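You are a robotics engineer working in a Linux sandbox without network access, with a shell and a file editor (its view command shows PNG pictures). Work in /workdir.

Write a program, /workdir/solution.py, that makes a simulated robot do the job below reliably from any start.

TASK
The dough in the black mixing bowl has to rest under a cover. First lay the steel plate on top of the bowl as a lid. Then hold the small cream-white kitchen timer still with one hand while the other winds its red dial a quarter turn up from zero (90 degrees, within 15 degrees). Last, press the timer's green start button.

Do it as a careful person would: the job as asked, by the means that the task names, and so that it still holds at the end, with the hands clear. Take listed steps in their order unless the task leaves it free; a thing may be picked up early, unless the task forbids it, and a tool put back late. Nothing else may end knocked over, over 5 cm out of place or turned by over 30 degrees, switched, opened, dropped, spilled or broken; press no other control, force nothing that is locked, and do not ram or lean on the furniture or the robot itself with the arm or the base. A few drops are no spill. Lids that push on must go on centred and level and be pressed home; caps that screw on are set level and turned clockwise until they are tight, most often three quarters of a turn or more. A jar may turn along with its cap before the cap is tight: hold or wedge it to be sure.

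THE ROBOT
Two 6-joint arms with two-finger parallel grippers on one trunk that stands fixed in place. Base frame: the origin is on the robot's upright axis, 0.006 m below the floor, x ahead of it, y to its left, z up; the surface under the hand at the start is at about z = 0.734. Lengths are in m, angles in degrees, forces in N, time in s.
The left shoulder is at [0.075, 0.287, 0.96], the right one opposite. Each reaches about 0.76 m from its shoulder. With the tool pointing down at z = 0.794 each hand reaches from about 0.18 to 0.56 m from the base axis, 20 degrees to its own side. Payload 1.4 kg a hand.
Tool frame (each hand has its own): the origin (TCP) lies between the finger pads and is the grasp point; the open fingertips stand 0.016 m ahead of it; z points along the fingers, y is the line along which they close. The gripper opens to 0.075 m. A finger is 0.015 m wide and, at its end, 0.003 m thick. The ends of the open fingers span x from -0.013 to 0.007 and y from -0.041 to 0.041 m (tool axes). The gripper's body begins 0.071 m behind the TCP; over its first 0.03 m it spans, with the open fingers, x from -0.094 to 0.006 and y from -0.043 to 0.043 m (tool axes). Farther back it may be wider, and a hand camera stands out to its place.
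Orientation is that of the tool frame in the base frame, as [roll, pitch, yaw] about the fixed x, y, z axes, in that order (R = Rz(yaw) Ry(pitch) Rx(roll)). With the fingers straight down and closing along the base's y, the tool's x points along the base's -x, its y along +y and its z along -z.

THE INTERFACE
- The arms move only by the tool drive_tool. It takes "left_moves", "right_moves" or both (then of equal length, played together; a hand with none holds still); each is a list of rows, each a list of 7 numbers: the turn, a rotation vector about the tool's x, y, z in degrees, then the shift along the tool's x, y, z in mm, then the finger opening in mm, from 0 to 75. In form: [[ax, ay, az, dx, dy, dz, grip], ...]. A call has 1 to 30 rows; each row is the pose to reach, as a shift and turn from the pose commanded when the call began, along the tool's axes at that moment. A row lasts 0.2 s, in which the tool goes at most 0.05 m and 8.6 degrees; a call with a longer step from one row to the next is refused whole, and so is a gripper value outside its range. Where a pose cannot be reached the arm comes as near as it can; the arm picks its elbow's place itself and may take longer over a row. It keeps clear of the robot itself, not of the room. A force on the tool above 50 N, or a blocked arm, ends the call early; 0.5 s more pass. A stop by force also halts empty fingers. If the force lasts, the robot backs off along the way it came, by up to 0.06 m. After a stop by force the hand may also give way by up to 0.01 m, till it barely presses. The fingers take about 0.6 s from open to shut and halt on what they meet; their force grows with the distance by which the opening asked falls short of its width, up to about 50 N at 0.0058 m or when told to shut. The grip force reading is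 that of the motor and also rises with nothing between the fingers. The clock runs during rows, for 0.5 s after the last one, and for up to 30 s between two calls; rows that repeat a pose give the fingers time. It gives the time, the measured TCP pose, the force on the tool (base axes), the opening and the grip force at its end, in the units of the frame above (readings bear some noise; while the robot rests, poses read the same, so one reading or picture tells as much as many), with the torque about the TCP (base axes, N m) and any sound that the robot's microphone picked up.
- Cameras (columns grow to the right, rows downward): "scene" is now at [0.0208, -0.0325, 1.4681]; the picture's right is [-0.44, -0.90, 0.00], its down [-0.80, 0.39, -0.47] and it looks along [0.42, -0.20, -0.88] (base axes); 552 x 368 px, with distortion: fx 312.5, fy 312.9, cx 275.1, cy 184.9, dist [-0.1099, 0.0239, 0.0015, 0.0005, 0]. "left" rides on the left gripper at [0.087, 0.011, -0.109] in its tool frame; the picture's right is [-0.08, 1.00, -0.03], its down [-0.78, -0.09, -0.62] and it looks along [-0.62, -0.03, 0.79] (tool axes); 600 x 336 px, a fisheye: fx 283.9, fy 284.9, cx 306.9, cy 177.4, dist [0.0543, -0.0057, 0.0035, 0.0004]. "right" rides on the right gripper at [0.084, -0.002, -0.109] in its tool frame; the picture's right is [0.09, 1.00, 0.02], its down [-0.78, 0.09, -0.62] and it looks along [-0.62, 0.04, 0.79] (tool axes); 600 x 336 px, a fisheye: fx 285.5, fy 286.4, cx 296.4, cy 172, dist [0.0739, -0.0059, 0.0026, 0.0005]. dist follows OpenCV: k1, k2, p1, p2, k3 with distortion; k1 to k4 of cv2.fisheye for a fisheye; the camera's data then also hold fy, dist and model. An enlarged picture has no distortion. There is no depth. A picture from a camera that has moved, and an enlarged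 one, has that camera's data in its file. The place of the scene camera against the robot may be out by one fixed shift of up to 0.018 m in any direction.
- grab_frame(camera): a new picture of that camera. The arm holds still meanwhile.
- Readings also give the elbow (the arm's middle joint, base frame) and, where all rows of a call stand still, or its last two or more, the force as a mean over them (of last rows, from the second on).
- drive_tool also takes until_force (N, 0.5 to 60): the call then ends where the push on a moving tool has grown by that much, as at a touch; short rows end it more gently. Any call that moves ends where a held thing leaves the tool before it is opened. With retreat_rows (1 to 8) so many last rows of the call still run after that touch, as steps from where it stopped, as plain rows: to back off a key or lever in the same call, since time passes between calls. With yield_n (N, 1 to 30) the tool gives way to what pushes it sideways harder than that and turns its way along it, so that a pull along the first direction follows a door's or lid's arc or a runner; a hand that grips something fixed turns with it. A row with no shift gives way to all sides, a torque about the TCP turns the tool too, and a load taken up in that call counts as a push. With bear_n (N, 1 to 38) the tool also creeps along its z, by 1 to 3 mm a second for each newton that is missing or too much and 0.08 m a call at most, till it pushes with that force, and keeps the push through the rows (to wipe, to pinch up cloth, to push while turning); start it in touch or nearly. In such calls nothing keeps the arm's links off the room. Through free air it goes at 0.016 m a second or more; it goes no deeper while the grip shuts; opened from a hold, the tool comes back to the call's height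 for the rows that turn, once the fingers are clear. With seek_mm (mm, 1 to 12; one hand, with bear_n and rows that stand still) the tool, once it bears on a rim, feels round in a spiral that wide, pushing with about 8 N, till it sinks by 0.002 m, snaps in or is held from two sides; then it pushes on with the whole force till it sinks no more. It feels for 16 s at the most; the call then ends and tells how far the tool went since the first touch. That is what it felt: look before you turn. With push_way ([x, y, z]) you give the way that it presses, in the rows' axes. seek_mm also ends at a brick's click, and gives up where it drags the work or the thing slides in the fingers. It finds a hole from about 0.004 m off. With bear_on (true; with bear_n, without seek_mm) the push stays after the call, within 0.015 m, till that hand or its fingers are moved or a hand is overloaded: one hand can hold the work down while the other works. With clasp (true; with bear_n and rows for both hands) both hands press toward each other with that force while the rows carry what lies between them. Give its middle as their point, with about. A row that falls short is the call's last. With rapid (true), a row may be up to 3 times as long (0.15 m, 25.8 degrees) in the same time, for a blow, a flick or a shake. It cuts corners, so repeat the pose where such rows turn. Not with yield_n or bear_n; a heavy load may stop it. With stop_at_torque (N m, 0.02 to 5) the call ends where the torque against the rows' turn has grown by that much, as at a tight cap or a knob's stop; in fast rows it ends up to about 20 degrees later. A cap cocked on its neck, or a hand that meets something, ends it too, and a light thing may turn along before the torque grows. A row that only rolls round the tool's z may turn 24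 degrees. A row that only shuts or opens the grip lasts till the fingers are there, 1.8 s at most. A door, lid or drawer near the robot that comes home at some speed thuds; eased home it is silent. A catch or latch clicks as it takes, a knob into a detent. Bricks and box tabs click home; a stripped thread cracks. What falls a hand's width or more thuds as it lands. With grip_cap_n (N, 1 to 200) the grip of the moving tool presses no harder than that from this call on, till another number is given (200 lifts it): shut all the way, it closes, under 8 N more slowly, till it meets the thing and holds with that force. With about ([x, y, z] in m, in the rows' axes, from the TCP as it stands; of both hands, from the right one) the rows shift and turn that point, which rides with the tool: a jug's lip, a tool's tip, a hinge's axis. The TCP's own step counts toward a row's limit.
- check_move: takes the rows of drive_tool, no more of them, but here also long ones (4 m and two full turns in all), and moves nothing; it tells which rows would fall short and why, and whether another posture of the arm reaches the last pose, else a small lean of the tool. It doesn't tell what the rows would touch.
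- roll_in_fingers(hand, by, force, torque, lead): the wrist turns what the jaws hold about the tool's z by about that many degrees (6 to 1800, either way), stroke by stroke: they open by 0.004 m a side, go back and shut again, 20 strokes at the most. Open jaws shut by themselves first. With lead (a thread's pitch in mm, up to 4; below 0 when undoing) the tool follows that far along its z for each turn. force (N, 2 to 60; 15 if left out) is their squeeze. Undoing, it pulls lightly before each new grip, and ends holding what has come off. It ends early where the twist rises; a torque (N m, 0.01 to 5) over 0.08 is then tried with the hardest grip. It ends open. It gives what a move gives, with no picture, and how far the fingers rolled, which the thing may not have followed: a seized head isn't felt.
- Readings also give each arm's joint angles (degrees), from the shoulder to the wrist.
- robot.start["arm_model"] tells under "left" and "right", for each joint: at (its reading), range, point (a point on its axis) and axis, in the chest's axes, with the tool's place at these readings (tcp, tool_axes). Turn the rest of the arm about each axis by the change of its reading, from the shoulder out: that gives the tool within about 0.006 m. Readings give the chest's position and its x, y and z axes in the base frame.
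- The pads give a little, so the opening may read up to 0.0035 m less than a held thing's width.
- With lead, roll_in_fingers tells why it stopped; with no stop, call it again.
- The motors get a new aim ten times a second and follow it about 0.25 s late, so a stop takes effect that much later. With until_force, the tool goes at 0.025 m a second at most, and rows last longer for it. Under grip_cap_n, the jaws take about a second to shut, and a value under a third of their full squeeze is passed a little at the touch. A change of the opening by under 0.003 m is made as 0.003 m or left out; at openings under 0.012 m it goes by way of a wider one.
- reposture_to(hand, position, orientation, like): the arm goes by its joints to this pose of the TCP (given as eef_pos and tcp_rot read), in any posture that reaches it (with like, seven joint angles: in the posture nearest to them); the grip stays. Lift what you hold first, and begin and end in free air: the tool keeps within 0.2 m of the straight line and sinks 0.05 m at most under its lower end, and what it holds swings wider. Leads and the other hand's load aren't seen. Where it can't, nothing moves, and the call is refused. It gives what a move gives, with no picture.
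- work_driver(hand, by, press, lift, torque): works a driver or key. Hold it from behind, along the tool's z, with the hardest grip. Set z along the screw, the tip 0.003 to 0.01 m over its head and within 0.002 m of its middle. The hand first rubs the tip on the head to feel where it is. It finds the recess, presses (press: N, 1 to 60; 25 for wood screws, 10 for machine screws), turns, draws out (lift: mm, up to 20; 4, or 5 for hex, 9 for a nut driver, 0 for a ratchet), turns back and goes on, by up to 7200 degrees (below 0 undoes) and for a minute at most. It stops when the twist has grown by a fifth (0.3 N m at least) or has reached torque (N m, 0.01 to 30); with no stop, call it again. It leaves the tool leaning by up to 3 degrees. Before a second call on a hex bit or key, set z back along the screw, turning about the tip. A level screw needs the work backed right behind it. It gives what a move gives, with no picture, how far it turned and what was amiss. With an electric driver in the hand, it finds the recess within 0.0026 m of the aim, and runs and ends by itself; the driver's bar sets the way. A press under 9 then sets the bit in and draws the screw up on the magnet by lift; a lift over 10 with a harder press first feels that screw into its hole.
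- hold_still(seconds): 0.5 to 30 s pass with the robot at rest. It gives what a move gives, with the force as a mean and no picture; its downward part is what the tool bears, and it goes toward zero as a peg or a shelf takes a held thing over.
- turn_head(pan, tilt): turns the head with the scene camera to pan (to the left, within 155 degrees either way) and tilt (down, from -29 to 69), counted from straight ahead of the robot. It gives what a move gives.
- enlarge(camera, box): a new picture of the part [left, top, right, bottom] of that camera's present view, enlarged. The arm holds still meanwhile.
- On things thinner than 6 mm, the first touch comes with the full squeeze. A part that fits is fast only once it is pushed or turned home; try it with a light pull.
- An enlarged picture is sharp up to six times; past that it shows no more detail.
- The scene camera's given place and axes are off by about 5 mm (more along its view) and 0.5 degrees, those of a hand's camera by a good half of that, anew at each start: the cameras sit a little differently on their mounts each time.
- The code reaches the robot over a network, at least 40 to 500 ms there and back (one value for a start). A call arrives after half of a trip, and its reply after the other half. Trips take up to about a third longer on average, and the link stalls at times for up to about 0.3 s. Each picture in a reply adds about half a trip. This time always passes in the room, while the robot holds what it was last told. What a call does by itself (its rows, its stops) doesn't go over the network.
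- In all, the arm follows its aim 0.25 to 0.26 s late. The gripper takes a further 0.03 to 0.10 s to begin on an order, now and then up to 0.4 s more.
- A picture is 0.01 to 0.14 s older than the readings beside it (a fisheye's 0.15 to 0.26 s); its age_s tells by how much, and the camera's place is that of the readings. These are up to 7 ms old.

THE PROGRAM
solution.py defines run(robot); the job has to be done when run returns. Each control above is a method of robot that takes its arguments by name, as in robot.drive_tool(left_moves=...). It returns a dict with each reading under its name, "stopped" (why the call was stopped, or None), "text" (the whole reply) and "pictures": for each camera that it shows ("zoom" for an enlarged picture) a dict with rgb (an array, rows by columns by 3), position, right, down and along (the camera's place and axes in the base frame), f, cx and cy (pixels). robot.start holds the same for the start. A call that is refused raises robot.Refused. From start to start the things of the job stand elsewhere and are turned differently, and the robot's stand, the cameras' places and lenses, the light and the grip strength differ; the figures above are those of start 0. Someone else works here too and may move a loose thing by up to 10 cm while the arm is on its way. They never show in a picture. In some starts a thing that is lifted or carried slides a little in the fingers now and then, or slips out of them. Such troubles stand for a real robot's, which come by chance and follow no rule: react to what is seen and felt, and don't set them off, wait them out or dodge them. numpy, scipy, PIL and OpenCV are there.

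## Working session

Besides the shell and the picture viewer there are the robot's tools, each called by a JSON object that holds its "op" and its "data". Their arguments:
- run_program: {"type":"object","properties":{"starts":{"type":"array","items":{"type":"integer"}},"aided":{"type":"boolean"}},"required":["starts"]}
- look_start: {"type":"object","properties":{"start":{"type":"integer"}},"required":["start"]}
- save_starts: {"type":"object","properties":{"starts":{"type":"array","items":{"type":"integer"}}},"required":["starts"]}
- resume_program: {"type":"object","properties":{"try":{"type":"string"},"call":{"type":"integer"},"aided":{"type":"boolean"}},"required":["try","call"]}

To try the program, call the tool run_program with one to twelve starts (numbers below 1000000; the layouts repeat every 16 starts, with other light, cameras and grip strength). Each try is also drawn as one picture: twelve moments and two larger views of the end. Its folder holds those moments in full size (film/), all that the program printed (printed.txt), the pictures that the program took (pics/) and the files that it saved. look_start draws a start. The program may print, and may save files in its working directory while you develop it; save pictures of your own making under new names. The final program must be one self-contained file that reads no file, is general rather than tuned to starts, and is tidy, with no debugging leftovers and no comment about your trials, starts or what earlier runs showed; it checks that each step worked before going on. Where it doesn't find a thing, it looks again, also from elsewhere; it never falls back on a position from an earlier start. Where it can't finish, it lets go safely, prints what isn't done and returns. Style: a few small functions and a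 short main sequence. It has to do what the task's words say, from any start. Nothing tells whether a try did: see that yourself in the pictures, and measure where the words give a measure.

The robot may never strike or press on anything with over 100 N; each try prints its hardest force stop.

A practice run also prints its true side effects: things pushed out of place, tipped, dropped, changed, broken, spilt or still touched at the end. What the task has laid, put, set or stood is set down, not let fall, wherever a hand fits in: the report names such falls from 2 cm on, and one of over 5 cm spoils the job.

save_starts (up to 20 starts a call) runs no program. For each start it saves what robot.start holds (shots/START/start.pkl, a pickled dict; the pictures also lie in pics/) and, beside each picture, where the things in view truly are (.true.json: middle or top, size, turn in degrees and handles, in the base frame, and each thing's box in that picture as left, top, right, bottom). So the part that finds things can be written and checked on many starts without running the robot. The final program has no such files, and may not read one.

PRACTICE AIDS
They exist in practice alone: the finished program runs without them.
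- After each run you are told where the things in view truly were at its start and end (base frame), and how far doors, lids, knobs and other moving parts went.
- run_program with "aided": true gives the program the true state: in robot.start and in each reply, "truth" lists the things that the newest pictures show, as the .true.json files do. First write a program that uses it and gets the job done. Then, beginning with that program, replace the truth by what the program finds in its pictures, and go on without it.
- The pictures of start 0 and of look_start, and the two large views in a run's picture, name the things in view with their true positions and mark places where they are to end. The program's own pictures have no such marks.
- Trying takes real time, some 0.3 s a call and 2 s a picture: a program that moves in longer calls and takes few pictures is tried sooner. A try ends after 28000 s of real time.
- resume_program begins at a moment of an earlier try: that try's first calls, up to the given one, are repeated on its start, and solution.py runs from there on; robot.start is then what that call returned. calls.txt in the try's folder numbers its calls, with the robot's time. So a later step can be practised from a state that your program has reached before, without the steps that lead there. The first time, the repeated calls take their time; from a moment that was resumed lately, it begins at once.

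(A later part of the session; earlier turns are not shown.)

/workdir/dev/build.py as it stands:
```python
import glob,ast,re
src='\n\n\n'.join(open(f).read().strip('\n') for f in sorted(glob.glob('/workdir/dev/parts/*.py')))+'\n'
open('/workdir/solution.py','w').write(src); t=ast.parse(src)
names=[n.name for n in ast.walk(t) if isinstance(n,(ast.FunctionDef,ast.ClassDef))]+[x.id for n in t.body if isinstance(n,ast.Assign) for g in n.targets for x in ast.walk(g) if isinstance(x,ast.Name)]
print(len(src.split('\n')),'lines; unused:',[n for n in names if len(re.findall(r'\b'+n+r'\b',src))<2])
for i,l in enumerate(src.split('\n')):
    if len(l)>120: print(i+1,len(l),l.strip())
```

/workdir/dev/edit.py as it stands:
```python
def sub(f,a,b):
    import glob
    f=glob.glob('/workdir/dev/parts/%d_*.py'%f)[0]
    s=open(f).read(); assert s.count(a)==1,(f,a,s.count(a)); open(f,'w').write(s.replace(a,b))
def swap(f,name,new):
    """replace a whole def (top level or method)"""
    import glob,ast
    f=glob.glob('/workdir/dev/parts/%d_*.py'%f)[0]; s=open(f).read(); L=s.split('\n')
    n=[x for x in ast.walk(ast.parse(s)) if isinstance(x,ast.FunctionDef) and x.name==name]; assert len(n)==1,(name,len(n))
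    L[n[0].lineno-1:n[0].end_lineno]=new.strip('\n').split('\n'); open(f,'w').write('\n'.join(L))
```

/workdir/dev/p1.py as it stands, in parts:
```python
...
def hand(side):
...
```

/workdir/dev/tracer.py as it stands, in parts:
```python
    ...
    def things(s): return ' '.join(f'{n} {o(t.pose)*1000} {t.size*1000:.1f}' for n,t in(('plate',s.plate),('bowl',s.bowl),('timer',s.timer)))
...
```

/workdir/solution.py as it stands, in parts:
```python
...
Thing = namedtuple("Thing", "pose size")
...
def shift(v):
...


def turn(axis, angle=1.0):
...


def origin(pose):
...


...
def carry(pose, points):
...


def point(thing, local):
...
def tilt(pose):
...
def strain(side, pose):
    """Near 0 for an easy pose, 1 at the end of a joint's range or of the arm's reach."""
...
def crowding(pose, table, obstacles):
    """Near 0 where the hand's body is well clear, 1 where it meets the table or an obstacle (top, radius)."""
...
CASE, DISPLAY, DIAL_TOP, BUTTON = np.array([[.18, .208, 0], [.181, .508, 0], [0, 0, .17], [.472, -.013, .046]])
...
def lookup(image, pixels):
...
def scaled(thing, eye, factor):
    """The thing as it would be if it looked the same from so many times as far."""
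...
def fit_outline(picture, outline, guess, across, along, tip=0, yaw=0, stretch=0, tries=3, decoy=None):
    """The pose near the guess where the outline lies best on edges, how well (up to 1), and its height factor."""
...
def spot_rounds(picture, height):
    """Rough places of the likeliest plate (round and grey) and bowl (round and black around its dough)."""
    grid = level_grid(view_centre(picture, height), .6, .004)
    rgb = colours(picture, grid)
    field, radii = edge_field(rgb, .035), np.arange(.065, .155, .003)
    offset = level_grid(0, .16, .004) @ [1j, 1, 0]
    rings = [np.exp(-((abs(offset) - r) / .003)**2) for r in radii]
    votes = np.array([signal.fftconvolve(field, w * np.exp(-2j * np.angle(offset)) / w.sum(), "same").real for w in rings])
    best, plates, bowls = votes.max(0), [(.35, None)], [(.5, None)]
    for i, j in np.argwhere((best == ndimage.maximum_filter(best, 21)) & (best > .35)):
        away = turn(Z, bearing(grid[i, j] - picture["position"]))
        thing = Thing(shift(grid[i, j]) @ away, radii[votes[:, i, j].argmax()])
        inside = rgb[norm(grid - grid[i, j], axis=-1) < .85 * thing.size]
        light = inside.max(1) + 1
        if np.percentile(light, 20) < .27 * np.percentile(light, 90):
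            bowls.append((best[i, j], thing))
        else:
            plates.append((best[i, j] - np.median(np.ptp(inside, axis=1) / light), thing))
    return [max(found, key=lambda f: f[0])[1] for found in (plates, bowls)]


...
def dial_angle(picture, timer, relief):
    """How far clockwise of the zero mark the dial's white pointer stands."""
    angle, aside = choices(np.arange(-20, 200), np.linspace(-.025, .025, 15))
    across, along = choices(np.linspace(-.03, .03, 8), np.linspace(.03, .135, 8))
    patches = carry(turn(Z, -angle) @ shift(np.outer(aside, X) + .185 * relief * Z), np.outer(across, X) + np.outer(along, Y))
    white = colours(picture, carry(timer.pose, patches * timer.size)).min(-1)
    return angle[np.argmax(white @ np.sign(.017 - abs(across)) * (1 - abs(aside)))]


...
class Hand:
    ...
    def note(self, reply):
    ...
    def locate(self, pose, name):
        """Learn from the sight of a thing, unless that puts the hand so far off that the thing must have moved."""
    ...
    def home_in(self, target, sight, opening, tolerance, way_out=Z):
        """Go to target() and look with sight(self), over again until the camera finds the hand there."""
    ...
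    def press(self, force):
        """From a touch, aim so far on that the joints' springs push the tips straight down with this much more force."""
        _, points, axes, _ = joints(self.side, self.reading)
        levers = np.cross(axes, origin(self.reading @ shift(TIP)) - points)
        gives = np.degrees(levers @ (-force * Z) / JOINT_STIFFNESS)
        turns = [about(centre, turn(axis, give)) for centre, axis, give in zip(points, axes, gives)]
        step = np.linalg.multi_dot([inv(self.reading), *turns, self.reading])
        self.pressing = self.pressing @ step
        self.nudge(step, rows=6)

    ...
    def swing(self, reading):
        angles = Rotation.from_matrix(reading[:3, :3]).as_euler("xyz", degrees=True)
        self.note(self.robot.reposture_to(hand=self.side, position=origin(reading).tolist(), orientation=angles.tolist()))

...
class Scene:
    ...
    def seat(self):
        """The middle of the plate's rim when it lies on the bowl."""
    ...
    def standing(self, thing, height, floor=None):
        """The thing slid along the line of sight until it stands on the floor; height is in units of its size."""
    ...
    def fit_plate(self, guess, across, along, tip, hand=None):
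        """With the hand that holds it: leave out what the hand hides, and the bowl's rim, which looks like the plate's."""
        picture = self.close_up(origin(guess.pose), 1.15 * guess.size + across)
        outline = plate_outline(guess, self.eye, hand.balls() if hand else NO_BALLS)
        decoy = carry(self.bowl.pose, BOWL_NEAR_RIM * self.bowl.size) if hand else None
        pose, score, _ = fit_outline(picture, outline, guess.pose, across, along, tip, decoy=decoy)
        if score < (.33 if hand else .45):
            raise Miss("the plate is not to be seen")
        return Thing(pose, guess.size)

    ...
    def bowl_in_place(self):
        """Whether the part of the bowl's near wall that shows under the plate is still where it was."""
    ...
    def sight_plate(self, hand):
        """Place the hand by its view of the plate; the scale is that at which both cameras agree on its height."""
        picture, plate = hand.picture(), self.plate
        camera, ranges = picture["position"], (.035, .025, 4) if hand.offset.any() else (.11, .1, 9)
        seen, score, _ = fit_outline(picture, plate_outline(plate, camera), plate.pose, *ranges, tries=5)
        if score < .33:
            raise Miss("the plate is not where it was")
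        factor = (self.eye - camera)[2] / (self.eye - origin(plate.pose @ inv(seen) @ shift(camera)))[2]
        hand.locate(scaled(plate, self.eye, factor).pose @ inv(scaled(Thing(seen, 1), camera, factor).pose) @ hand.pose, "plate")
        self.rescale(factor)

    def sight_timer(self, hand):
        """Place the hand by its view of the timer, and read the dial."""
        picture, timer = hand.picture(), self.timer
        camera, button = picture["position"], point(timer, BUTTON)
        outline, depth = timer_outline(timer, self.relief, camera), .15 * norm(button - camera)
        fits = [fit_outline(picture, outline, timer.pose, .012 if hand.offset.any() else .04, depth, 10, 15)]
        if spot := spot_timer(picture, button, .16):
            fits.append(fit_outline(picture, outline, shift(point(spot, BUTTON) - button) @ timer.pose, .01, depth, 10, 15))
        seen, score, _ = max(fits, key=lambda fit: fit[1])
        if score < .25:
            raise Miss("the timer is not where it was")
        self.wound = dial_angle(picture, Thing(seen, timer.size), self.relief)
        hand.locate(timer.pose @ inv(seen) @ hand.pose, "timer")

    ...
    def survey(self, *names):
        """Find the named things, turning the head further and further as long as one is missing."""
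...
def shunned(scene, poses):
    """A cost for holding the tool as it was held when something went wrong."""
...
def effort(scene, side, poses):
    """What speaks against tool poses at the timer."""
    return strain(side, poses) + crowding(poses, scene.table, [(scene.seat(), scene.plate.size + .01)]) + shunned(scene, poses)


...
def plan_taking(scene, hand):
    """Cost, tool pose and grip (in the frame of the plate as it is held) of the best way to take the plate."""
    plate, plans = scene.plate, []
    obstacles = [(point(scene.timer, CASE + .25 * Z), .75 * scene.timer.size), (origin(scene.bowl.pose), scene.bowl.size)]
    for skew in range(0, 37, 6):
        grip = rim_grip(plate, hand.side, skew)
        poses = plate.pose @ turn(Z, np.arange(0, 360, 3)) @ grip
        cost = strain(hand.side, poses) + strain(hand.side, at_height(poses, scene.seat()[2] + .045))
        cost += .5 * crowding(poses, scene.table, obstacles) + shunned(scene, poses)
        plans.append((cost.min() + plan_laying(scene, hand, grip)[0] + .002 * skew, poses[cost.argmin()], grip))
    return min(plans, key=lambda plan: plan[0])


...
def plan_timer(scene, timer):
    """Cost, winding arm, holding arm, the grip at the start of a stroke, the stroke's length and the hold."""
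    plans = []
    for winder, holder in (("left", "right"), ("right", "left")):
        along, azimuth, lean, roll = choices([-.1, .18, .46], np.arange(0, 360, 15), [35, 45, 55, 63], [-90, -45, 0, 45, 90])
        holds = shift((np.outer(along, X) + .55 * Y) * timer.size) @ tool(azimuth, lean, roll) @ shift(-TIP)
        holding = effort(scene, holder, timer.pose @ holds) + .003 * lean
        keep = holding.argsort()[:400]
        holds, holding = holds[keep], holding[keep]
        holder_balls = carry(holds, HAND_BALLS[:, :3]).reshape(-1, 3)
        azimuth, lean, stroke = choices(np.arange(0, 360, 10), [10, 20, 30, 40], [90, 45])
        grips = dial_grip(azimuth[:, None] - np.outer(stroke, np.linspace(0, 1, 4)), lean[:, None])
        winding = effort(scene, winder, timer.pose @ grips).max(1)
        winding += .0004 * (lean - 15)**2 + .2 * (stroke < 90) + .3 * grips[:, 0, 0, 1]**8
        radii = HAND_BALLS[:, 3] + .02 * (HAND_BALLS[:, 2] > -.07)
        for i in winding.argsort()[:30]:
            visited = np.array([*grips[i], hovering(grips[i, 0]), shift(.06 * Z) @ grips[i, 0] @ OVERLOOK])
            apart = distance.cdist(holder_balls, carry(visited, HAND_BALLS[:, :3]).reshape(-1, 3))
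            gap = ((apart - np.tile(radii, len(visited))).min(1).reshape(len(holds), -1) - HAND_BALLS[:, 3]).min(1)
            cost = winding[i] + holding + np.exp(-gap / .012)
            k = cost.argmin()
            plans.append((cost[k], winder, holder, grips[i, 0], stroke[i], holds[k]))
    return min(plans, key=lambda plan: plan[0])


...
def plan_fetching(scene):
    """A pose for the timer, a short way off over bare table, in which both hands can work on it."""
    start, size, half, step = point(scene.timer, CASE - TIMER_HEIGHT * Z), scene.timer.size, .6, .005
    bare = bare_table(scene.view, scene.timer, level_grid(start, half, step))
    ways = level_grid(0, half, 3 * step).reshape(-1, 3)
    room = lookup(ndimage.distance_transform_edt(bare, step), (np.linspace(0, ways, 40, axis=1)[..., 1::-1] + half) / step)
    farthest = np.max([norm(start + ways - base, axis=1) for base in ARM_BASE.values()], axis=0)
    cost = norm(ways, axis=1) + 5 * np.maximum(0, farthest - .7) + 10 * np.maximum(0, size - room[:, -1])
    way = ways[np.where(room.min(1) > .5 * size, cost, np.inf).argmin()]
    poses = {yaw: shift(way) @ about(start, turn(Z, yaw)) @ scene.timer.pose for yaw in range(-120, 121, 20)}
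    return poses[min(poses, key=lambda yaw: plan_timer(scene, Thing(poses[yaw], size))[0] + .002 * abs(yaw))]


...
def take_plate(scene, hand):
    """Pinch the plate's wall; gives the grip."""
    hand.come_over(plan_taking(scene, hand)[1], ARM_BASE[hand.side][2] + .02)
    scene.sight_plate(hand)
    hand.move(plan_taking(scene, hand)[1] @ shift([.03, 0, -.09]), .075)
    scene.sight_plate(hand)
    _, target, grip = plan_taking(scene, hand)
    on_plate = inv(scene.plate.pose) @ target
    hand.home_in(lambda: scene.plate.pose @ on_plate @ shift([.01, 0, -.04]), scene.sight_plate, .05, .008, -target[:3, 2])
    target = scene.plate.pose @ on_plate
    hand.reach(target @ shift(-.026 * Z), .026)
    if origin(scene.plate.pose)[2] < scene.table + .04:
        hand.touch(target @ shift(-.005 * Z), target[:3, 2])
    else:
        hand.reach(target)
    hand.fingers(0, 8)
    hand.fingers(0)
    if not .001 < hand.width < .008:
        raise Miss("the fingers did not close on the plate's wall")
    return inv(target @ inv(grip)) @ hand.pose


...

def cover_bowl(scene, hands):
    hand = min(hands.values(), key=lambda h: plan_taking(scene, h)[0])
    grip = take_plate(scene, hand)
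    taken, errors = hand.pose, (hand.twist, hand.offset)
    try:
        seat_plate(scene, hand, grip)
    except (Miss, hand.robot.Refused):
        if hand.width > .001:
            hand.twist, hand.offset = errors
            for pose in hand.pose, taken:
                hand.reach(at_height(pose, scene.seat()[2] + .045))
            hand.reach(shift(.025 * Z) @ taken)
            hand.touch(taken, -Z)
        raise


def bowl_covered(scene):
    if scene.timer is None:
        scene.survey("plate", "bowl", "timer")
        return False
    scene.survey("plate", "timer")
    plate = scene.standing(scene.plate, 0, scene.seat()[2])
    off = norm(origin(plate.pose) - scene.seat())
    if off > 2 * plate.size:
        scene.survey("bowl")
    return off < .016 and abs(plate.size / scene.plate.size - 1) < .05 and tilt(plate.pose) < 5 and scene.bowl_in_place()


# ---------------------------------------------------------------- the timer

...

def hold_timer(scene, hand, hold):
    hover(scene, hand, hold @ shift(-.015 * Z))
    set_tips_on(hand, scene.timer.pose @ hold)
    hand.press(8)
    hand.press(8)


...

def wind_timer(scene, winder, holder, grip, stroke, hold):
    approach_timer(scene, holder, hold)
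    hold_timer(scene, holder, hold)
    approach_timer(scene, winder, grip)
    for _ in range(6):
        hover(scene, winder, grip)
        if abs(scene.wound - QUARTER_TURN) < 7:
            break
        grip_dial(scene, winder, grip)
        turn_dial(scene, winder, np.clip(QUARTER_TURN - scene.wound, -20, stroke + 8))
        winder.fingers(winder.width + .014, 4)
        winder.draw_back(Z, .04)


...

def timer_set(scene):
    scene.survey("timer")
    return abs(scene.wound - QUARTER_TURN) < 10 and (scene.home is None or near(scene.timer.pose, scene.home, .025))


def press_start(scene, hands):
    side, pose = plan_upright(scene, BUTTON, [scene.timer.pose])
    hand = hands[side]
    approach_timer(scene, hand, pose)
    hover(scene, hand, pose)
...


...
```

```bash
cd /workdir/dev && python3 - <<'E'
from edit import *
sub(2,'''    votes = np.array([signal.fftconvolve(field, w * np.exp(-2j * np.angle(offset)) / w.sum(), "same").real for w in rings])
''','''    radial = np.exp(-2j * np.angle(offset))
    votes = np.array([signal.fftconvolve(field, radial * ring / ring.sum(), "same").real for ring in rings])
''')
sub(2,'''    patches = carry(turn(Z, -angle) @ shift(np.outer(aside, X) + .185 * relief * Z), np.outer(across, X) + np.outer(along, Y))
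''','''    pointers = turn(Z, -angle) @ shift(np.outer(aside, X) + .185 * relief * Z)
    patches = carry(pointers, np.outer(across, X) + np.outer(along, Y))
''')
sub(3,"From a touch, aim so far on that the joints' springs push the tips straight down with this much more force.","From a touch, aim so far on that the soft joints push the tips straight down with this much more force.")
sub(3,'''.as_euler("xyz", degrees=True)
        self.note(self.robot.reposture_to(hand=self.side, position=origin(reading).tolist(), orientation=angles.tolist()))''','''.as_euler("xyz", degrees=True).tolist()
        self.note(self.robot.reposture_to(hand=self.side, position=origin(reading).tolist(), orientation=angles))''')
sub(3,"With the hand that holds it: leave out what the hand hides, and the bowl's rim, which looks like the plate's.","In a hand: leave out what that hides, and the bowl's rim, which looks like the plate's.")
sub(3,'''        hand.locate(scaled(plate, self.eye, factor).pose @ inv(scaled(Thing(seen, 1), camera, factor).pose) @ hand.pose, "plate")
''','''        by_head, by_hand = scaled(plate, self.eye, factor), scaled(Thing(seen, plate.size), camera, factor)
        hand.locate(by_head.pose @ inv(by_hand.pose) @ hand.pose, "plate")
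''')
sub(3,'''            fits.append(fit_outline(picture, outline, shift(point(spot, BUTTON) - button) @ timer.pose, .01, depth, 10, 15))
''','''            by_button = shift(point(spot, BUTTON) - button) @ timer.pose
            fits.append(fit_outline(picture, outline, by_button, .01, depth, 10, 15))
''')
sub(4,'''    return strain(side, poses) + crowding(poses, scene.table, [(scene.seat(), scene.plate.size + .01)]) + shunned(scene, poses)
''','''    covered_bowl = scene.seat(), scene.plate.size + .01
    return strain(side, poses) + crowding(poses, scene.table, [covered_bowl]) + shunned(scene, poses)
''')
sub(4,'''    plate, plans = scene.plate, []
    obstacles = [(point(scene.timer, CASE + .25 * Z), .75 * scene.timer.size), (origin''','''    plate, timer, plans = scene.plate, scene.timer, []
    obstacles = [(point(timer, CASE + .25 * Z), .75 * timer.size), (origin''')
sub(4,"np.arange(0, 360, 15), [35, 45, 55, 63], [-90, -45, 0, 45, 90])","range(0, 360, 15), [35, 45, 55, 63], range(-90, 91, 45))")
sub(4,'''    room = lookup(ndimage.distance_transform_edt(bare, step), (np.linspace(0, ways, 40, axis=1)[..., 1::-1] + half) / step)
''','''    cells = (np.linspace(0, ways, 40, axis=1)[..., 1::-1] + half) / step
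    room = lookup(ndimage.distance_transform_edt(bare, step), cells)
''')
sub(5,'''    hand.home_in(lambda: scene.plate.pose @ on_plate @ shift([.01, 0, -.04]), scene.sight_plate, .05, .008, -target[:3, 2])
''','''    before = on_plate @ shift([.01, 0, -.04])
    hand.home_in(lambda: scene.plate.pose @ before, scene.sight_plate, .05, .008, -target[:3, 2])
''')
swap(5,'bowl_covered','''
def bowl_covered(scene):
    """Whether the plate is seen level on the middle of the bowl. The first look only finds the things."""
    if scene.timer is None:
        scene.survey("plate", "bowl", "timer")
        return False
    scene.survey("plate")
    plate = scene.standing(scene.plate, 0, scene.seat()[2])
    off, high_enough = norm(origin(plate.pose) - scene.seat()), abs(plate.size / scene.plate.size - 1) < .05
    if off > 1.4 * plate.size:
        scene.survey("bowl")
    return off < .016 and high_enough and tilt(plate.pose) < 5 and scene.bowl_in_place()
''')
sub(5,'''def cover_bowl(scene, hands):
''','''def cover_bowl(scene, hands):
    """Lay the plate on the bowl; where that fails with the plate in hand, set it back down where it was."""
''')
sub(6,'''def hold_timer(scene, hand, hold):
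''','''def hold_timer(scene, hand, hold):
    """Pin the timer to the table: its case is wider than the fingers open."""
''')
sub(6,'''def wind_timer(scene, winder, holder, grip, stroke, hold):
''','''def wind_timer(scene, winder, holder, grip, stroke, hold):
    """One hand holds the timer while the other turns the dial, stroke by stroke, reading it in between."""
''')
sub(6,'''def press_start(scene, hands):
''','''def press_start(scene, hands):
    """Press the button with the shut fingers, harder and harder until it clicks."""
''')
sub(6,'''def timer_set(scene):
''','''def timer_set(scene):
    """Whether the dial stands at a quarter turn and the timer in its place."""
''')
E
python3 build.py; cp ../solution.py v1.py
```

```text
1003 lines; unused: ['run']
```

{"op": "run_program", "data": {"starts": [1600,1601,1602,1603,1604,1605,1606,1607]}}

```text
start 1600: the program ran to its end; ended at 320 s after 277 calls; force stops 0; side effects: none; picture: runs/020_start1600/film.png
truly, at the start (base frame, m): steel plate middle [0.43, -0.235, 0.746], turned -153.0 degrees; mixing bowl middle [0.69, -0.083, 0.783], turned -95.0 degrees; kitchen timer middle [0.546, 0.033, 0.745], turned -10.0 degrees; timer dial middle [0.529, 0.019, 0.765], turned to 0.0 degrees (shut 0.0, open 180.0); timer start button middle [0.566, 0.012, 0.759], slid to -0.0 (shut 0.0, open 0.002); bamboo mat strip middle [0.574, -0.381, 0.738], turned to -0.1 degrees (shut -10.0, open 270.0); bamboo mat strip middle [0.574, -0.381, 0.735], turned to -0.0 degrees (shut -100.0, open 100.0); small wooden spoon middle [0.625, -0.347, 0.745], turned -26.0 degrees; bamboo mat strip middle [0.61, -0.395, 0.738], turned to 0.2 degrees (shut -100.0, open 100.0); onion dough middle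 [0.689, -0.075, 0.767]; bamboo mat strip middle [0.648, -0.409, 0.738], turned to -0.1 degrees (shut -100.0, open 100.0)
truly, at the end (base frame, m): steel plate middle [0.688, -0.08, 0.838], turned -171.0 degrees; mixing bowl middle [0.689, -0.084, 0.783], turned -96.0 degrees; kitchen timer middle [0.546, 0.032, 0.745], turned -10.0 degrees; timer dial middle [0.529, 0.019, 0.765], turned to 90.0 degrees (shut 0.0, open 180.0); timer start button middle [0.566, 0.011, 0.759], slid to -0.0 (shut 0.0, open 0.002)
truly, parts that move: timer dial turns from 0 (shut) to 180 (open) degrees: 0 at the start, 0 to 90 on the way, 90 at the end; timer start button slides from 0 (shut) to 2 (open) mm: -0 at the start, -0 to 2 on the way, -0 at the end; bamboo mat strip turns from -10 (shut) to 270 (open) degrees: -0.1 at the start, -0.1 to -0.1 on the way, -0.1 at the end; bamboo mat strip turns from -100 (shut) to 100 (open) degrees: -0 at the start, -0 to -0 on the way, -0 at the end; bamboo mat strip turns from -100 (shut) to 100 (open) degrees: 0.2 at the start, 0.2 to 0.2 on the way, 0.2 at the end; bamboo mat strip turns from -100 (shut) to 100 (open) degrees: -0.1 at the start, -0.1 to -0.1 on the way, -0.1 at the end; bamboo mat strip turns from -100 (shut) to 100 (open) degrees: -0 at the start, -0 to -0 on the way, -0 at the end; bamboo mat strip turns from -100 (shut) to 100 (open) degrees: 0 at the start, 0 to 0 on the way, 0 at the end
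Done.

start 1601: the program ran to its end; ended at 400 s after 308 calls; force stops 1, the hardest at 50 N; side effects: none; picture: runs/020_start1601/film.png
truly, at the start (base frame, m): steel plate middle [0.358, -0.128, 0.741], turned -82.0 degrees; mixing bowl middle [0.69, -0.018, 0.779], turned -90.0 degrees; kitchen timer middle [0.522, 0.144, 0.74], turned -6.0 degrees; timer dial middle [0.505, 0.128, 0.758], turned to 0.0 degrees (shut 0.0, open 180.0); timer start button middle [0.545, 0.122, 0.752], slid to -0.0 (shut 0.0, open 0.002); bamboo mat strip middle [0.53, -0.342, 0.733], turned to -0.1 degrees (shut -10.0, open 270.0); bamboo mat strip middle [0.53, -0.342, 0.731], turned to -0.0 degrees (shut -100.0, open 100.0); bamboo mat strip middle [0.561, -0.365, 0.733], turned to 0.2 degrees (shut -100.0, open 100.0); bamboo mat strip middle [0.593, -0.388, 0.733], turned to -0.1 degrees (shut -100.0, open 100.0); bamboo mat strip middle [0.689, 0.067, 0.731], turned to 0.0 degrees (shut -100.0, open 100.0); bamboo mat strip middle [0.692, 0.068, 0.733], turned to -0.2 degrees (shut -10.0, open 270.0); bamboo mat strip middle [0.625, -0.412, 0.733], turned to -0.1 degrees (shut -100.0, open 100.0); onion dough middle [0.689, -0.01, 0.763]; bamboo mat strip middle [0.71, 0.03, 0.731], turned to -0.0 degrees (shut -100.0, open 100.0); bamboo mat strip middle [0.713, 0.032, 0.733], turned to 0.2 degrees (shut -100.0, open 100.0)
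truly, at the end (base frame, m): steel plate middle [0.684, -0.015, 0.835], turned -38.0 degrees; mixing bowl middle [0.69, -0.018, 0.779], turned -90.0 degrees; kitchen timer middle [0.521, 0.144, 0.74], turned -5.0 degrees; timer dial middle [0.504, 0.127, 0.758], turned to 90.0 degrees (shut 0.0, open 180.0); timer start button middle [0.545, 0.123, 0.752], slid to -0.0 (shut 0.0, open 0.002)
truly, parts that move: timer dial turns from 0 (shut) to 180 (open) degrees: 0 at the start, 0 to 90 on the way, 90 at the end; timer start button slides from 0 (shut) to 2 (open) mm: -0 at the start, -0 to 1.8 on the way, -0 at the end; bamboo mat strip turns from -10 (shut) to 270 (open) degrees: -0.1 at the start, -0.1 to -0.1 on the way, -0.1 at the end; bamboo mat strip turns from -100 (shut) to 100 (open) degrees: -0 at the start, -0 to -0 on the way, -0 at the end; bamboo mat strip turns from -100 (shut) to 100 (open) degrees: 0.2 at the start, 0.2 to 0.2 on the way, 0.2 at the end; bamboo mat strip turns from -100 (shut) to 100 (open) degrees: -0.1 at the start, -0.1 to -0.1 on the way, -0.1 at the end; bamboo mat strip turns from -100 (shut) to 100 (open) degrees: 0 at the start, -0.1 to 0 on the way, -0 at the end; bamboo mat strip turns from -10 (shut) to 270 (open) degrees: -0.2 at the start, -0.3 to -0.2 on the way, -0.2 at the end
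the plate has been moved
the right arm stopped: stopped in row 2 (right hand): the force on the tool passed its limit at 50 N (the readings are from after the stop); the commanded pose is now the measured one
Done.

start 1602: the program ran to its end; ended at 302 s after 240 calls; force stops 0; side effects: none; picture: runs/020_start1602/film.png
truly, at the start (base frame, m): steel plate middle [0.366, -0.223, 0.784], turned -97.0 degrees; mixing bowl middle [0.652, 0.068, 0.824], turned -85.0 degrees; kitchen timer middle [0.438, 0.047, 0.784], turned 65.0 degrees; timer dial middle [0.447, 0.027, 0.805], turned to 0.0 degrees (shut 0.0, open 180.0); timer start button middle [0.464, 0.061, 0.799], slid to -0.0 (shut 0.0, open 0.002); bamboo mat strip middle [0.579, -0.262, 0.776], turned to -0.1 degrees (shut -10.0, open 270.0); bamboo mat strip middle [0.579, -0.262, 0.774], turned to 0.0 degrees (shut -100.0, open 100.0); bamboo mat strip middle [0.619, -0.257, 0.776], turned to 0.1 degrees (shut -100.0, open 100.0); onion dough middle [0.65, 0.076, 0.807]; bamboo mat strip middle [0.644, 0.157, 0.774], turned to 0.0 degrees (shut -100.0, open 100.0); bamboo mat strip middle [0.647, 0.158, 0.776], turned to -0.1 degrees (shut -10.0, open 270.0); bamboo mat strip middle [0.662, -0.252, 0.776], turned to 0.0 degrees (shut -100.0, open 100.0); bamboo mat strip middle [0.669, 0.12, 0.774], turned to -0.0 degrees (shut -100.0, open 100.0); bamboo mat strip middle [0.671, 0.122, 0.776], turned to 0.1 degrees (shut -100.0, open 100.0)
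truly, at the end (base frame, m): steel plate middle [0.646, 0.065, 0.883], turned -68.0 degrees; mixing bowl middle [0.652, 0.068, 0.824], turned -85.0 degrees; kitchen timer middle [0.372, 0.041, 0.784], turned 64.0 degrees; timer dial middle [0.381, 0.021, 0.805], turned to 90.0 degrees (shut 0.0, open 180.0); timer start button middle [0.398, 0.054, 0.799], slid to -0.0 (shut 0.0, open 0.002)
truly, parts that move: timer dial turns from 0 (shut) to 180 (open) degrees: 0 at the start, 0 to 90.2 on the way, 90 at the end; timer start button slides from 0 (shut) to 2 (open) mm: -0 at the start, -0 to 2.1 on the way, -0 at the end; bamboo mat strip turns from -10 (shut) to 270 (open) degrees: -0.1 at the start, -0.1 to -0.1 on the way, -0.1 at the end; bamboo mat strip turns from -100 (shut) to 100 (open) degrees: 0 at the start, 0 to 0 on the way, 0 at the end; bamboo mat strip turns from -100 (shut) to 100 (open) degrees: 0.1 at the start, 0.1 to 0.1 on the way, 0.1 at the end; bamboo mat strip turns from -100 (shut) to 100 (open) degrees: 0 at the start, -0.1 to 0 on the way, 0 at the end; bamboo mat strip turns from -10 (shut) to 270 (open) degrees: -0.1 at the start, -0.3 to -0.1 on the way, -0.2 at the end; bamboo mat strip turns from -100 (shut) to 100 (open) degrees: 0 at the start, 0 to 0 on the way, 0 at the end
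the fingertips missed their spot on the timer
Done.

start 1603: the program ran to its end; ended at 189 s after 184 calls; force stops 0; side effects: none; picture: runs/020_start1603/film.png
truly, at the start (base frame, m): steel plate middle [0.4, -0.149, 0.827], turned 71.0 degrees; mixing bowl middle [0.746, 0.045, 0.869], turned -91.0 degrees; kitchen timer middle [0.41, 0.148, 0.826], turned 66.0 degrees; timer dial middle [0.42, 0.126, 0.845], turned to 0.0 degrees (shut 0.0, open 180.0); timer start button middle [0.438, 0.164, 0.839], slid to -0.0 (shut 0.0, open 0.002); bamboo mat strip middle [0.585, -0.293, 0.818], turned to -0.1 degrees (shut -10.0, open 270.0); bamboo mat strip middle [0.585, -0.293, 0.816], turned to 0.0 degrees (shut -100.0, open 100.0); bamboo mat strip middle [0.629, -0.293, 0.818], turned to 0.1 degrees (shut -100.0, open 100.0); bamboo mat strip middle [0.629, -0.293, 0.816], turned to -0.0 degrees (shut -100.0, open 100.0); bamboo mat strip middle [0.674, -0.293, 0.818], turned to 0.0 degrees (shut -100.0, open 100.0); bamboo mat middle [0.675, -0.293, 0.816], turned -90.0 degrees; small wooden spoon middle [0.709, -0.287, 0.826], turned 32.0 degrees; bamboo mat strip middle [0.72, -0.292, 0.818], turned to -0.0 degrees (shut -100.0, open 100.0); bamboo mat strip middle [0.764, -0.292, 0.818], turned to 0.0 degrees (shut -100.0, open 100.0); bamboo mat strip middle [0.748, 0.138, 0.816], turned to -0.0 degrees (shut -100.0, open 100.0); bamboo mat strip middle [0.75, 0.139, 0.818], turned to -0.2 degrees (shut -10.0, open 270.0)
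truly, at the end (base frame, m): steel plate middle [0.745, 0.044, 0.93], turned 127.0 degrees; mixing bowl middle [0.746, 0.045, 0.869], turned -91.0 degrees; kitchen timer middle [0.409, 0.146, 0.826], turned 67.0 degrees; timer dial middle [0.419, 0.124, 0.845], turned to 90.0 degrees (shut 0.0, open 180.0); timer start button middle [0.437, 0.162, 0.839], slid to -0.0 (shut 0.0, open 0.002)
truly, parts that move: timer dial turns from 0 (shut) to 180 (open) degrees: 0 at the start, 0 to 90 on the way, 90 at the end; timer start button slides from 0 (shut) to 2 (open) mm: -0 at the start, -0 to 2 on the way, -0 at the end; bamboo mat strip turns from -10 (shut) to 270 (open) degrees: -0.1 at the start, -0.1 to -0.1 on the way, -0.1 at the end; bamboo mat strip turns from -100 (shut) to 100 (open) degrees: 0 at the start, 0 to 0 on the way, 0 at the end; bamboo mat strip turns from -100 (shut) to 100 (open) degrees: 0.1 at the start, 0.1 to 0.1 on the way, 0.1 at the end; bamboo mat strip turns from -100 (shut) to 100 (open) degrees: -0 at the start, -0 to -0 on the way, -0 at the end; bamboo mat strip turns from -100 (shut) to 100 (open) degrees: 0 at the start, 0 to 0 on the way, 0 at the end; bamboo mat strip turns from -100 (shut) to 100 (open) degrees: -0 at the start, -0 to -0 on the way, -0 at the end
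Done.

start 1604: the program ran to its end; ended at 300 s after 246 calls; force stops 0; side effects: none; picture: runs/020_start1604/film.png
truly, at the start (base frame, m): steel plate middle [0.467, -0.085, 0.719], turned -65.0 degrees; mixing bowl middle [0.69, 0.112, 0.755], turned -84.0 degrees; kitchen timer middle [0.473, 0.16, 0.718], turned 9.0 degrees; timer dial middle [0.461, 0.141, 0.736], turned to 0.0 degrees (shut 0.0, open 180.0); timer start button middle [0.499, 0.146, 0.731], slid to -0.0 (shut 0.0, open 0.002)
truly, at the end (base frame, m): steel plate middle [0.698, 0.11, 0.809], turned -4.0 degrees; mixing bowl middle [0.69, 0.111, 0.755], turned -84.0 degrees; kitchen timer middle [0.479, 0.157, 0.718], turned 10.0 degrees; timer dial middle [0.467, 0.138, 0.736], turned to 90.0 degrees (shut 0.0, open 180.0); timer start button middle [0.506, 0.143, 0.731], slid to -0.0 (shut 0.0, open 0.002)
truly, parts that move: timer dial turns from 0 (shut) to 180 (open) degrees: 0 at the start, 0 to 91 on the way, 90 at the end; timer start button slides from 0 (shut) to 2 (open) mm: -0 at the start, -0 to 1.8 on the way, -0 at the end; bamboo mat strip turns from -10 (shut) to 270 (open) degrees: -0.1 at the start, -0.1 to -0.1 on the way, -0.1 at the end; bamboo mat strip turns from -100 (shut) to 100 (open) degrees: 0 at the start, 0 to 0 on the way, 0 at the end; bamboo mat strip turns from -100 (shut) to 100 (open) degrees: 0 at the start, 0 to 0 on the way, 0 at the end; bamboo mat strip turns from -10 (shut) to 270 (open) degrees: -0.2 at the start, -0.2 to -0.2 on the way, -0.2 at the end; bamboo mat strip turns from -100 (shut) to 100 (open) degrees: -0 at the start, -0 to -0 on the way, -0 at the end; bamboo mat strip turns from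 -100 (shut) to 100 (open) degrees: 0.1 at the start, 0.1 to 0.3 on the way, 0.2 at the end
the plate has been moved
Done.

start 1605: the program ran to its end; ended at 240 s after 199 calls; force stops 0; side effects: none; picture: runs/020_start1605/film.png
truly, at the start (base frame, m): steel plate middle [0.395, -0.244, 0.743], turned 100.0 degrees; mixing bowl middle [0.676, -0.08, 0.781], turned -94.0 degrees; kitchen timer middle [0.358, 0.037, 0.742], turned -164.0 degrees; timer dial middle [0.368, 0.058, 0.761], turned to 0.0 degrees (shut 0.0, open 180.0); timer start button middle [0.329, 0.048, 0.756], slid to -0.0 (shut 0.0, open 0.002); bamboo mat strip middle [0.51, -0.39, 0.735], turned to -0.1 degrees (shut -10.0, open 270.0); bamboo mat strip middle [0.51, -0.39, 0.733], turned to 0.0 degrees (shut -100.0, open 100.0); bamboo mat strip middle [0.55, -0.401, 0.735], turned to 0.1 degrees (shut -100.0, open 100.0); small wooden spoon middle [0.588, -0.354, 0.742], turned -58.0 degrees; onion dough middle [0.675, -0.072, 0.765]; bamboo mat strip middle [0.591, -0.412, 0.735], turned to 0.0 degrees (shut -100.0, open 100.0); bamboo mat strip middle [0.681, 0.005, 0.733], turned to 0.0 degrees (shut -100.0, open 100.0); bamboo mat strip middle [0.684, 0.006, 0.735], turned to -0.2 degrees (shut -10.0, open 270.0); bamboo mat strip middle [0.633, -0.424, 0.735], turned to 0.0 degrees (shut -100.0, open 100.0); bamboo mat strip middle [0.699, -0.033, 0.733], turned to -0.0 degrees (shut -100.0, open 100.0); bamboo mat strip middle [0.702, -0.032, 0.735], turned to 0.1 degrees (shut -100.0, open 100.0)
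truly, at the end (base frame, m): steel plate middle [0.673, -0.078, 0.837], turned 77.0 degrees; mixing bowl middle [0.676, -0.08, 0.781], turned -94.0 degrees; kitchen timer middle [0.357, 0.04, 0.743], turned -166.0 degrees; timer dial middle [0.368, 0.061, 0.761], turned to 90.0 degrees (shut 0.0, open 180.0); timer start button middle [0.328, 0.052, 0.756], slid to -0.0 (shut 0.0, open 0.002)
truly, parts that move: timer dial turns from 0 (shut) to 180 (open) degrees: 0 at the start, 0 to 90.2 on the way, 90 at the end; timer start button slides from 0 (shut) to 2 (open) mm: -0 at the start, -0 to 1.9 on the way, -0 at the end; bamboo mat strip turns from -10 (shut) to 270 (open) degrees: -0.1 at the start, -0.1 to -0.1 on the way, -0.1 at the end; bamboo mat strip turns from -100 (shut) to 100 (open) degrees: 0 at the start, 0 to 0 on the way, 0 at the end; bamboo mat strip turns from -100 (shut) to 100 (open) degrees: 0.1 at the start, 0.1 to 0.1 on the way, 0.1 at the end; bamboo mat strip turns from -100 (shut) to 100 (open) degrees: 0 at the start, 0 to 0 on the way, 0 at the end; bamboo mat strip turns from -100 (shut) to 100 (open) degrees: 0 at the start, 0 to 0 on the way, -0 at the end; bamboo mat strip turns from -10 (shut) to 270 (open) degrees: -0.2 at the start, -0.2 to -0.2 on the way, -0.2 at the end
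Done.

start 1606: the program ran to its end; ended at 302 s after 217 calls; force stops 0; side effects: none; picture: runs/020_start1606/film.png
truly, at the start (base frame, m): steel plate middle [0.456, -0.049, 0.801], turned 105.0 degrees; mixing bowl middle [0.688, 0.102, 0.841], turned -85.0 degrees; kitchen timer middle [0.494, 0.169, 0.799], turned -80.0 degrees; timer dial middle [0.473, 0.182, 0.819], turned to 0.0 degrees (shut 0.0, open 180.0); timer start button middle [0.479, 0.14, 0.813], slid to -0.0 (shut 0.0, open 0.002); bamboo mat strip middle [0.627, -0.28, 0.792], turned to -0.1 degrees (shut -10.0, open 270.0); bamboo mat strip middle [0.678, 0.192, 0.79], turned to 0.0 degrees (shut -100.0, open 100.0); bamboo mat strip middle [0.681, 0.194, 0.792], turned to -0.2 degrees (shut -10.0, open 270.0); bamboo mat strip middle [0.627, -0.28, 0.79], turned to 0.0 degrees (shut -100.0, open 100.0); onion dough middle [0.685, 0.11, 0.824]
truly, at the end (base frame, m): steel plate middle [0.689, 0.102, 0.901], turned 115.0 degrees; mixing bowl middle [0.688, 0.102, 0.841], turned -85.0 degrees; kitchen timer middle [0.492, 0.166, 0.799], turned -76.0 degrees; timer dial middle [0.47, 0.177, 0.819], turned to 90.0 degrees (shut 0.0, open 180.0); timer start button middle [0.479, 0.136, 0.813], slid to -0.0 (shut 0.0, open 0.002)
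truly, parts that move: timer dial turns from 0 (shut) to 180 (open) degrees: 0 at the start, 0 to 90.9 on the way, 90 at the end; timer start button slides from 0 (shut) to 2 (open) mm: -0 at the start, -0 to 1.3 on the way, -0 at the end; bamboo mat strip turns from -10 (shut) to 270 (open) degrees: -0.1 at the start, -0.1 to -0.1 on the way, -0.1 at the end; bamboo mat strip turns from -100 (shut) to 100 (open) degrees: 0 at the start, 0 to 0 on the way, 0 at the end; bamboo mat strip turns from -10 (shut) to 270 (open) degrees: -0.2 at the start, -0.3 to -0.2 on the way, -0.2 at the end; bamboo mat strip turns from -100 (shut) to 100 (open) degrees: 0 at the start, 0 to 0 on the way, 0 at the end; bamboo mat strip turns from -100 (shut) to 100 (open) degrees: -0 at the start, -0.1 to -0 on the way, -0 at the end; bamboo mat strip turns from -100 (shut) to 100 (open) degrees: 0.1 at the start, 0.1 to 0.4 on the way, 0.2 at the end
Done.

start 1607: the program ran to its end; ended at 293 s after 250 calls; force stops 0; side effects: none; picture: runs/020_start1607/film.png
truly, at the start (base frame, m): steel plate middle [0.383, -0.102, 0.726], turned -107.0 degrees; mixing bowl middle [0.694, -0.011, 0.763], turned -92.0 degrees; kitchen timer middle [0.447, 0.17, 0.726], turned 89.0 degrees; timer dial middle [0.462, 0.157, 0.744], turned to 0.0 degrees (shut 0.0, open 180.0); timer start button middle [0.463, 0.191, 0.739], slid to -0.0 (shut 0.0, open 0.002); bamboo mat strip middle [0.516, -0.347, 0.719], turned to -0.1 degrees (shut -10.0, open 270.0); bamboo mat strip middle [0.516, -0.347, 0.716], turned to 0.0 degrees (shut -100.0, open 100.0); bamboo mat strip middle [0.554, -0.348, 0.719], turned to 0.1 degrees (shut -100.0, open 100.0); bamboo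 mat strip middle [0.594, -0.349, 0.719], turned to -0.0 degrees (shut -100.0, open 100.0); bamboo mat strip middle [0.634, -0.35, 0.719], turned to 0.0 degrees (shut -100.0, open 100.0); round rolling board middle [0.655, -0.611, 0.726], turned -67.0 degrees; bamboo mat strip middle [0.673, -0.351, 0.719], turned to -0.0 degrees (shut -100.0, open 100.0); small wooden spoon middle [0.624, -0.254, 0.725], turned -52.0 degrees; oil bottle cap middle [0.777, -0.393, 0.873], turned -36.0 degrees
truly, at the end (base frame, m): steel plate middle [0.691, -0.01, 0.816], turned -132.0 degrees; mixing bowl middle [0.693, -0.011, 0.763], turned -92.0 degrees; kitchen timer middle [0.446, 0.169, 0.726], turned 88.0 degrees; timer dial middle [0.46, 0.155, 0.744], turned to 90.0 degrees (shut 0.0, open 180.0); timer start button middle [0.463, 0.189, 0.739], slid to -0.0 (shut 0.0, open 0.002)
truly, parts that move: timer dial turns from 0 (shut) to 180 (open) degrees: 0 at the start, 0 to 90.1 on the way, 90 at the end; timer start button slides from 0 (shut) to 2 (open) mm: -0 at the start, -0 to 1.8 on the way, -0 at the end; bamboo mat strip turns from -10 (shut) to 270 (open) degrees: -0.1 at the start, -0.1 to -0.1 on the way, -0.1 at the end; bamboo mat strip turns from -100 (shut) to 100 (open) degrees: 0 at the start, 0 to 0 on the way, 0 at the end; bamboo mat strip turns from -100 (shut) to 100 (open) degrees: 0.1 at the start, 0.1 to 0.1 on the way, 0.1 at the end; bamboo mat strip turns from -100 (shut) to 100 (open) degrees: -0 at the start, -0 to -0 on the way, -0 at the end; bamboo mat strip turns from -100 (shut) to 100 (open) degrees: 0 at the start, 0 to 0 on the way, 0 at the end; bamboo mat strip turns from -100 (shut) to 100 (open) degrees: -0 at the start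, -0 to -0 on the way, -0 at the end
the right arm stopped: stopped in row 2 (right hand): the held thing left the tool; the commanded pose is now the measured one
Done.
```

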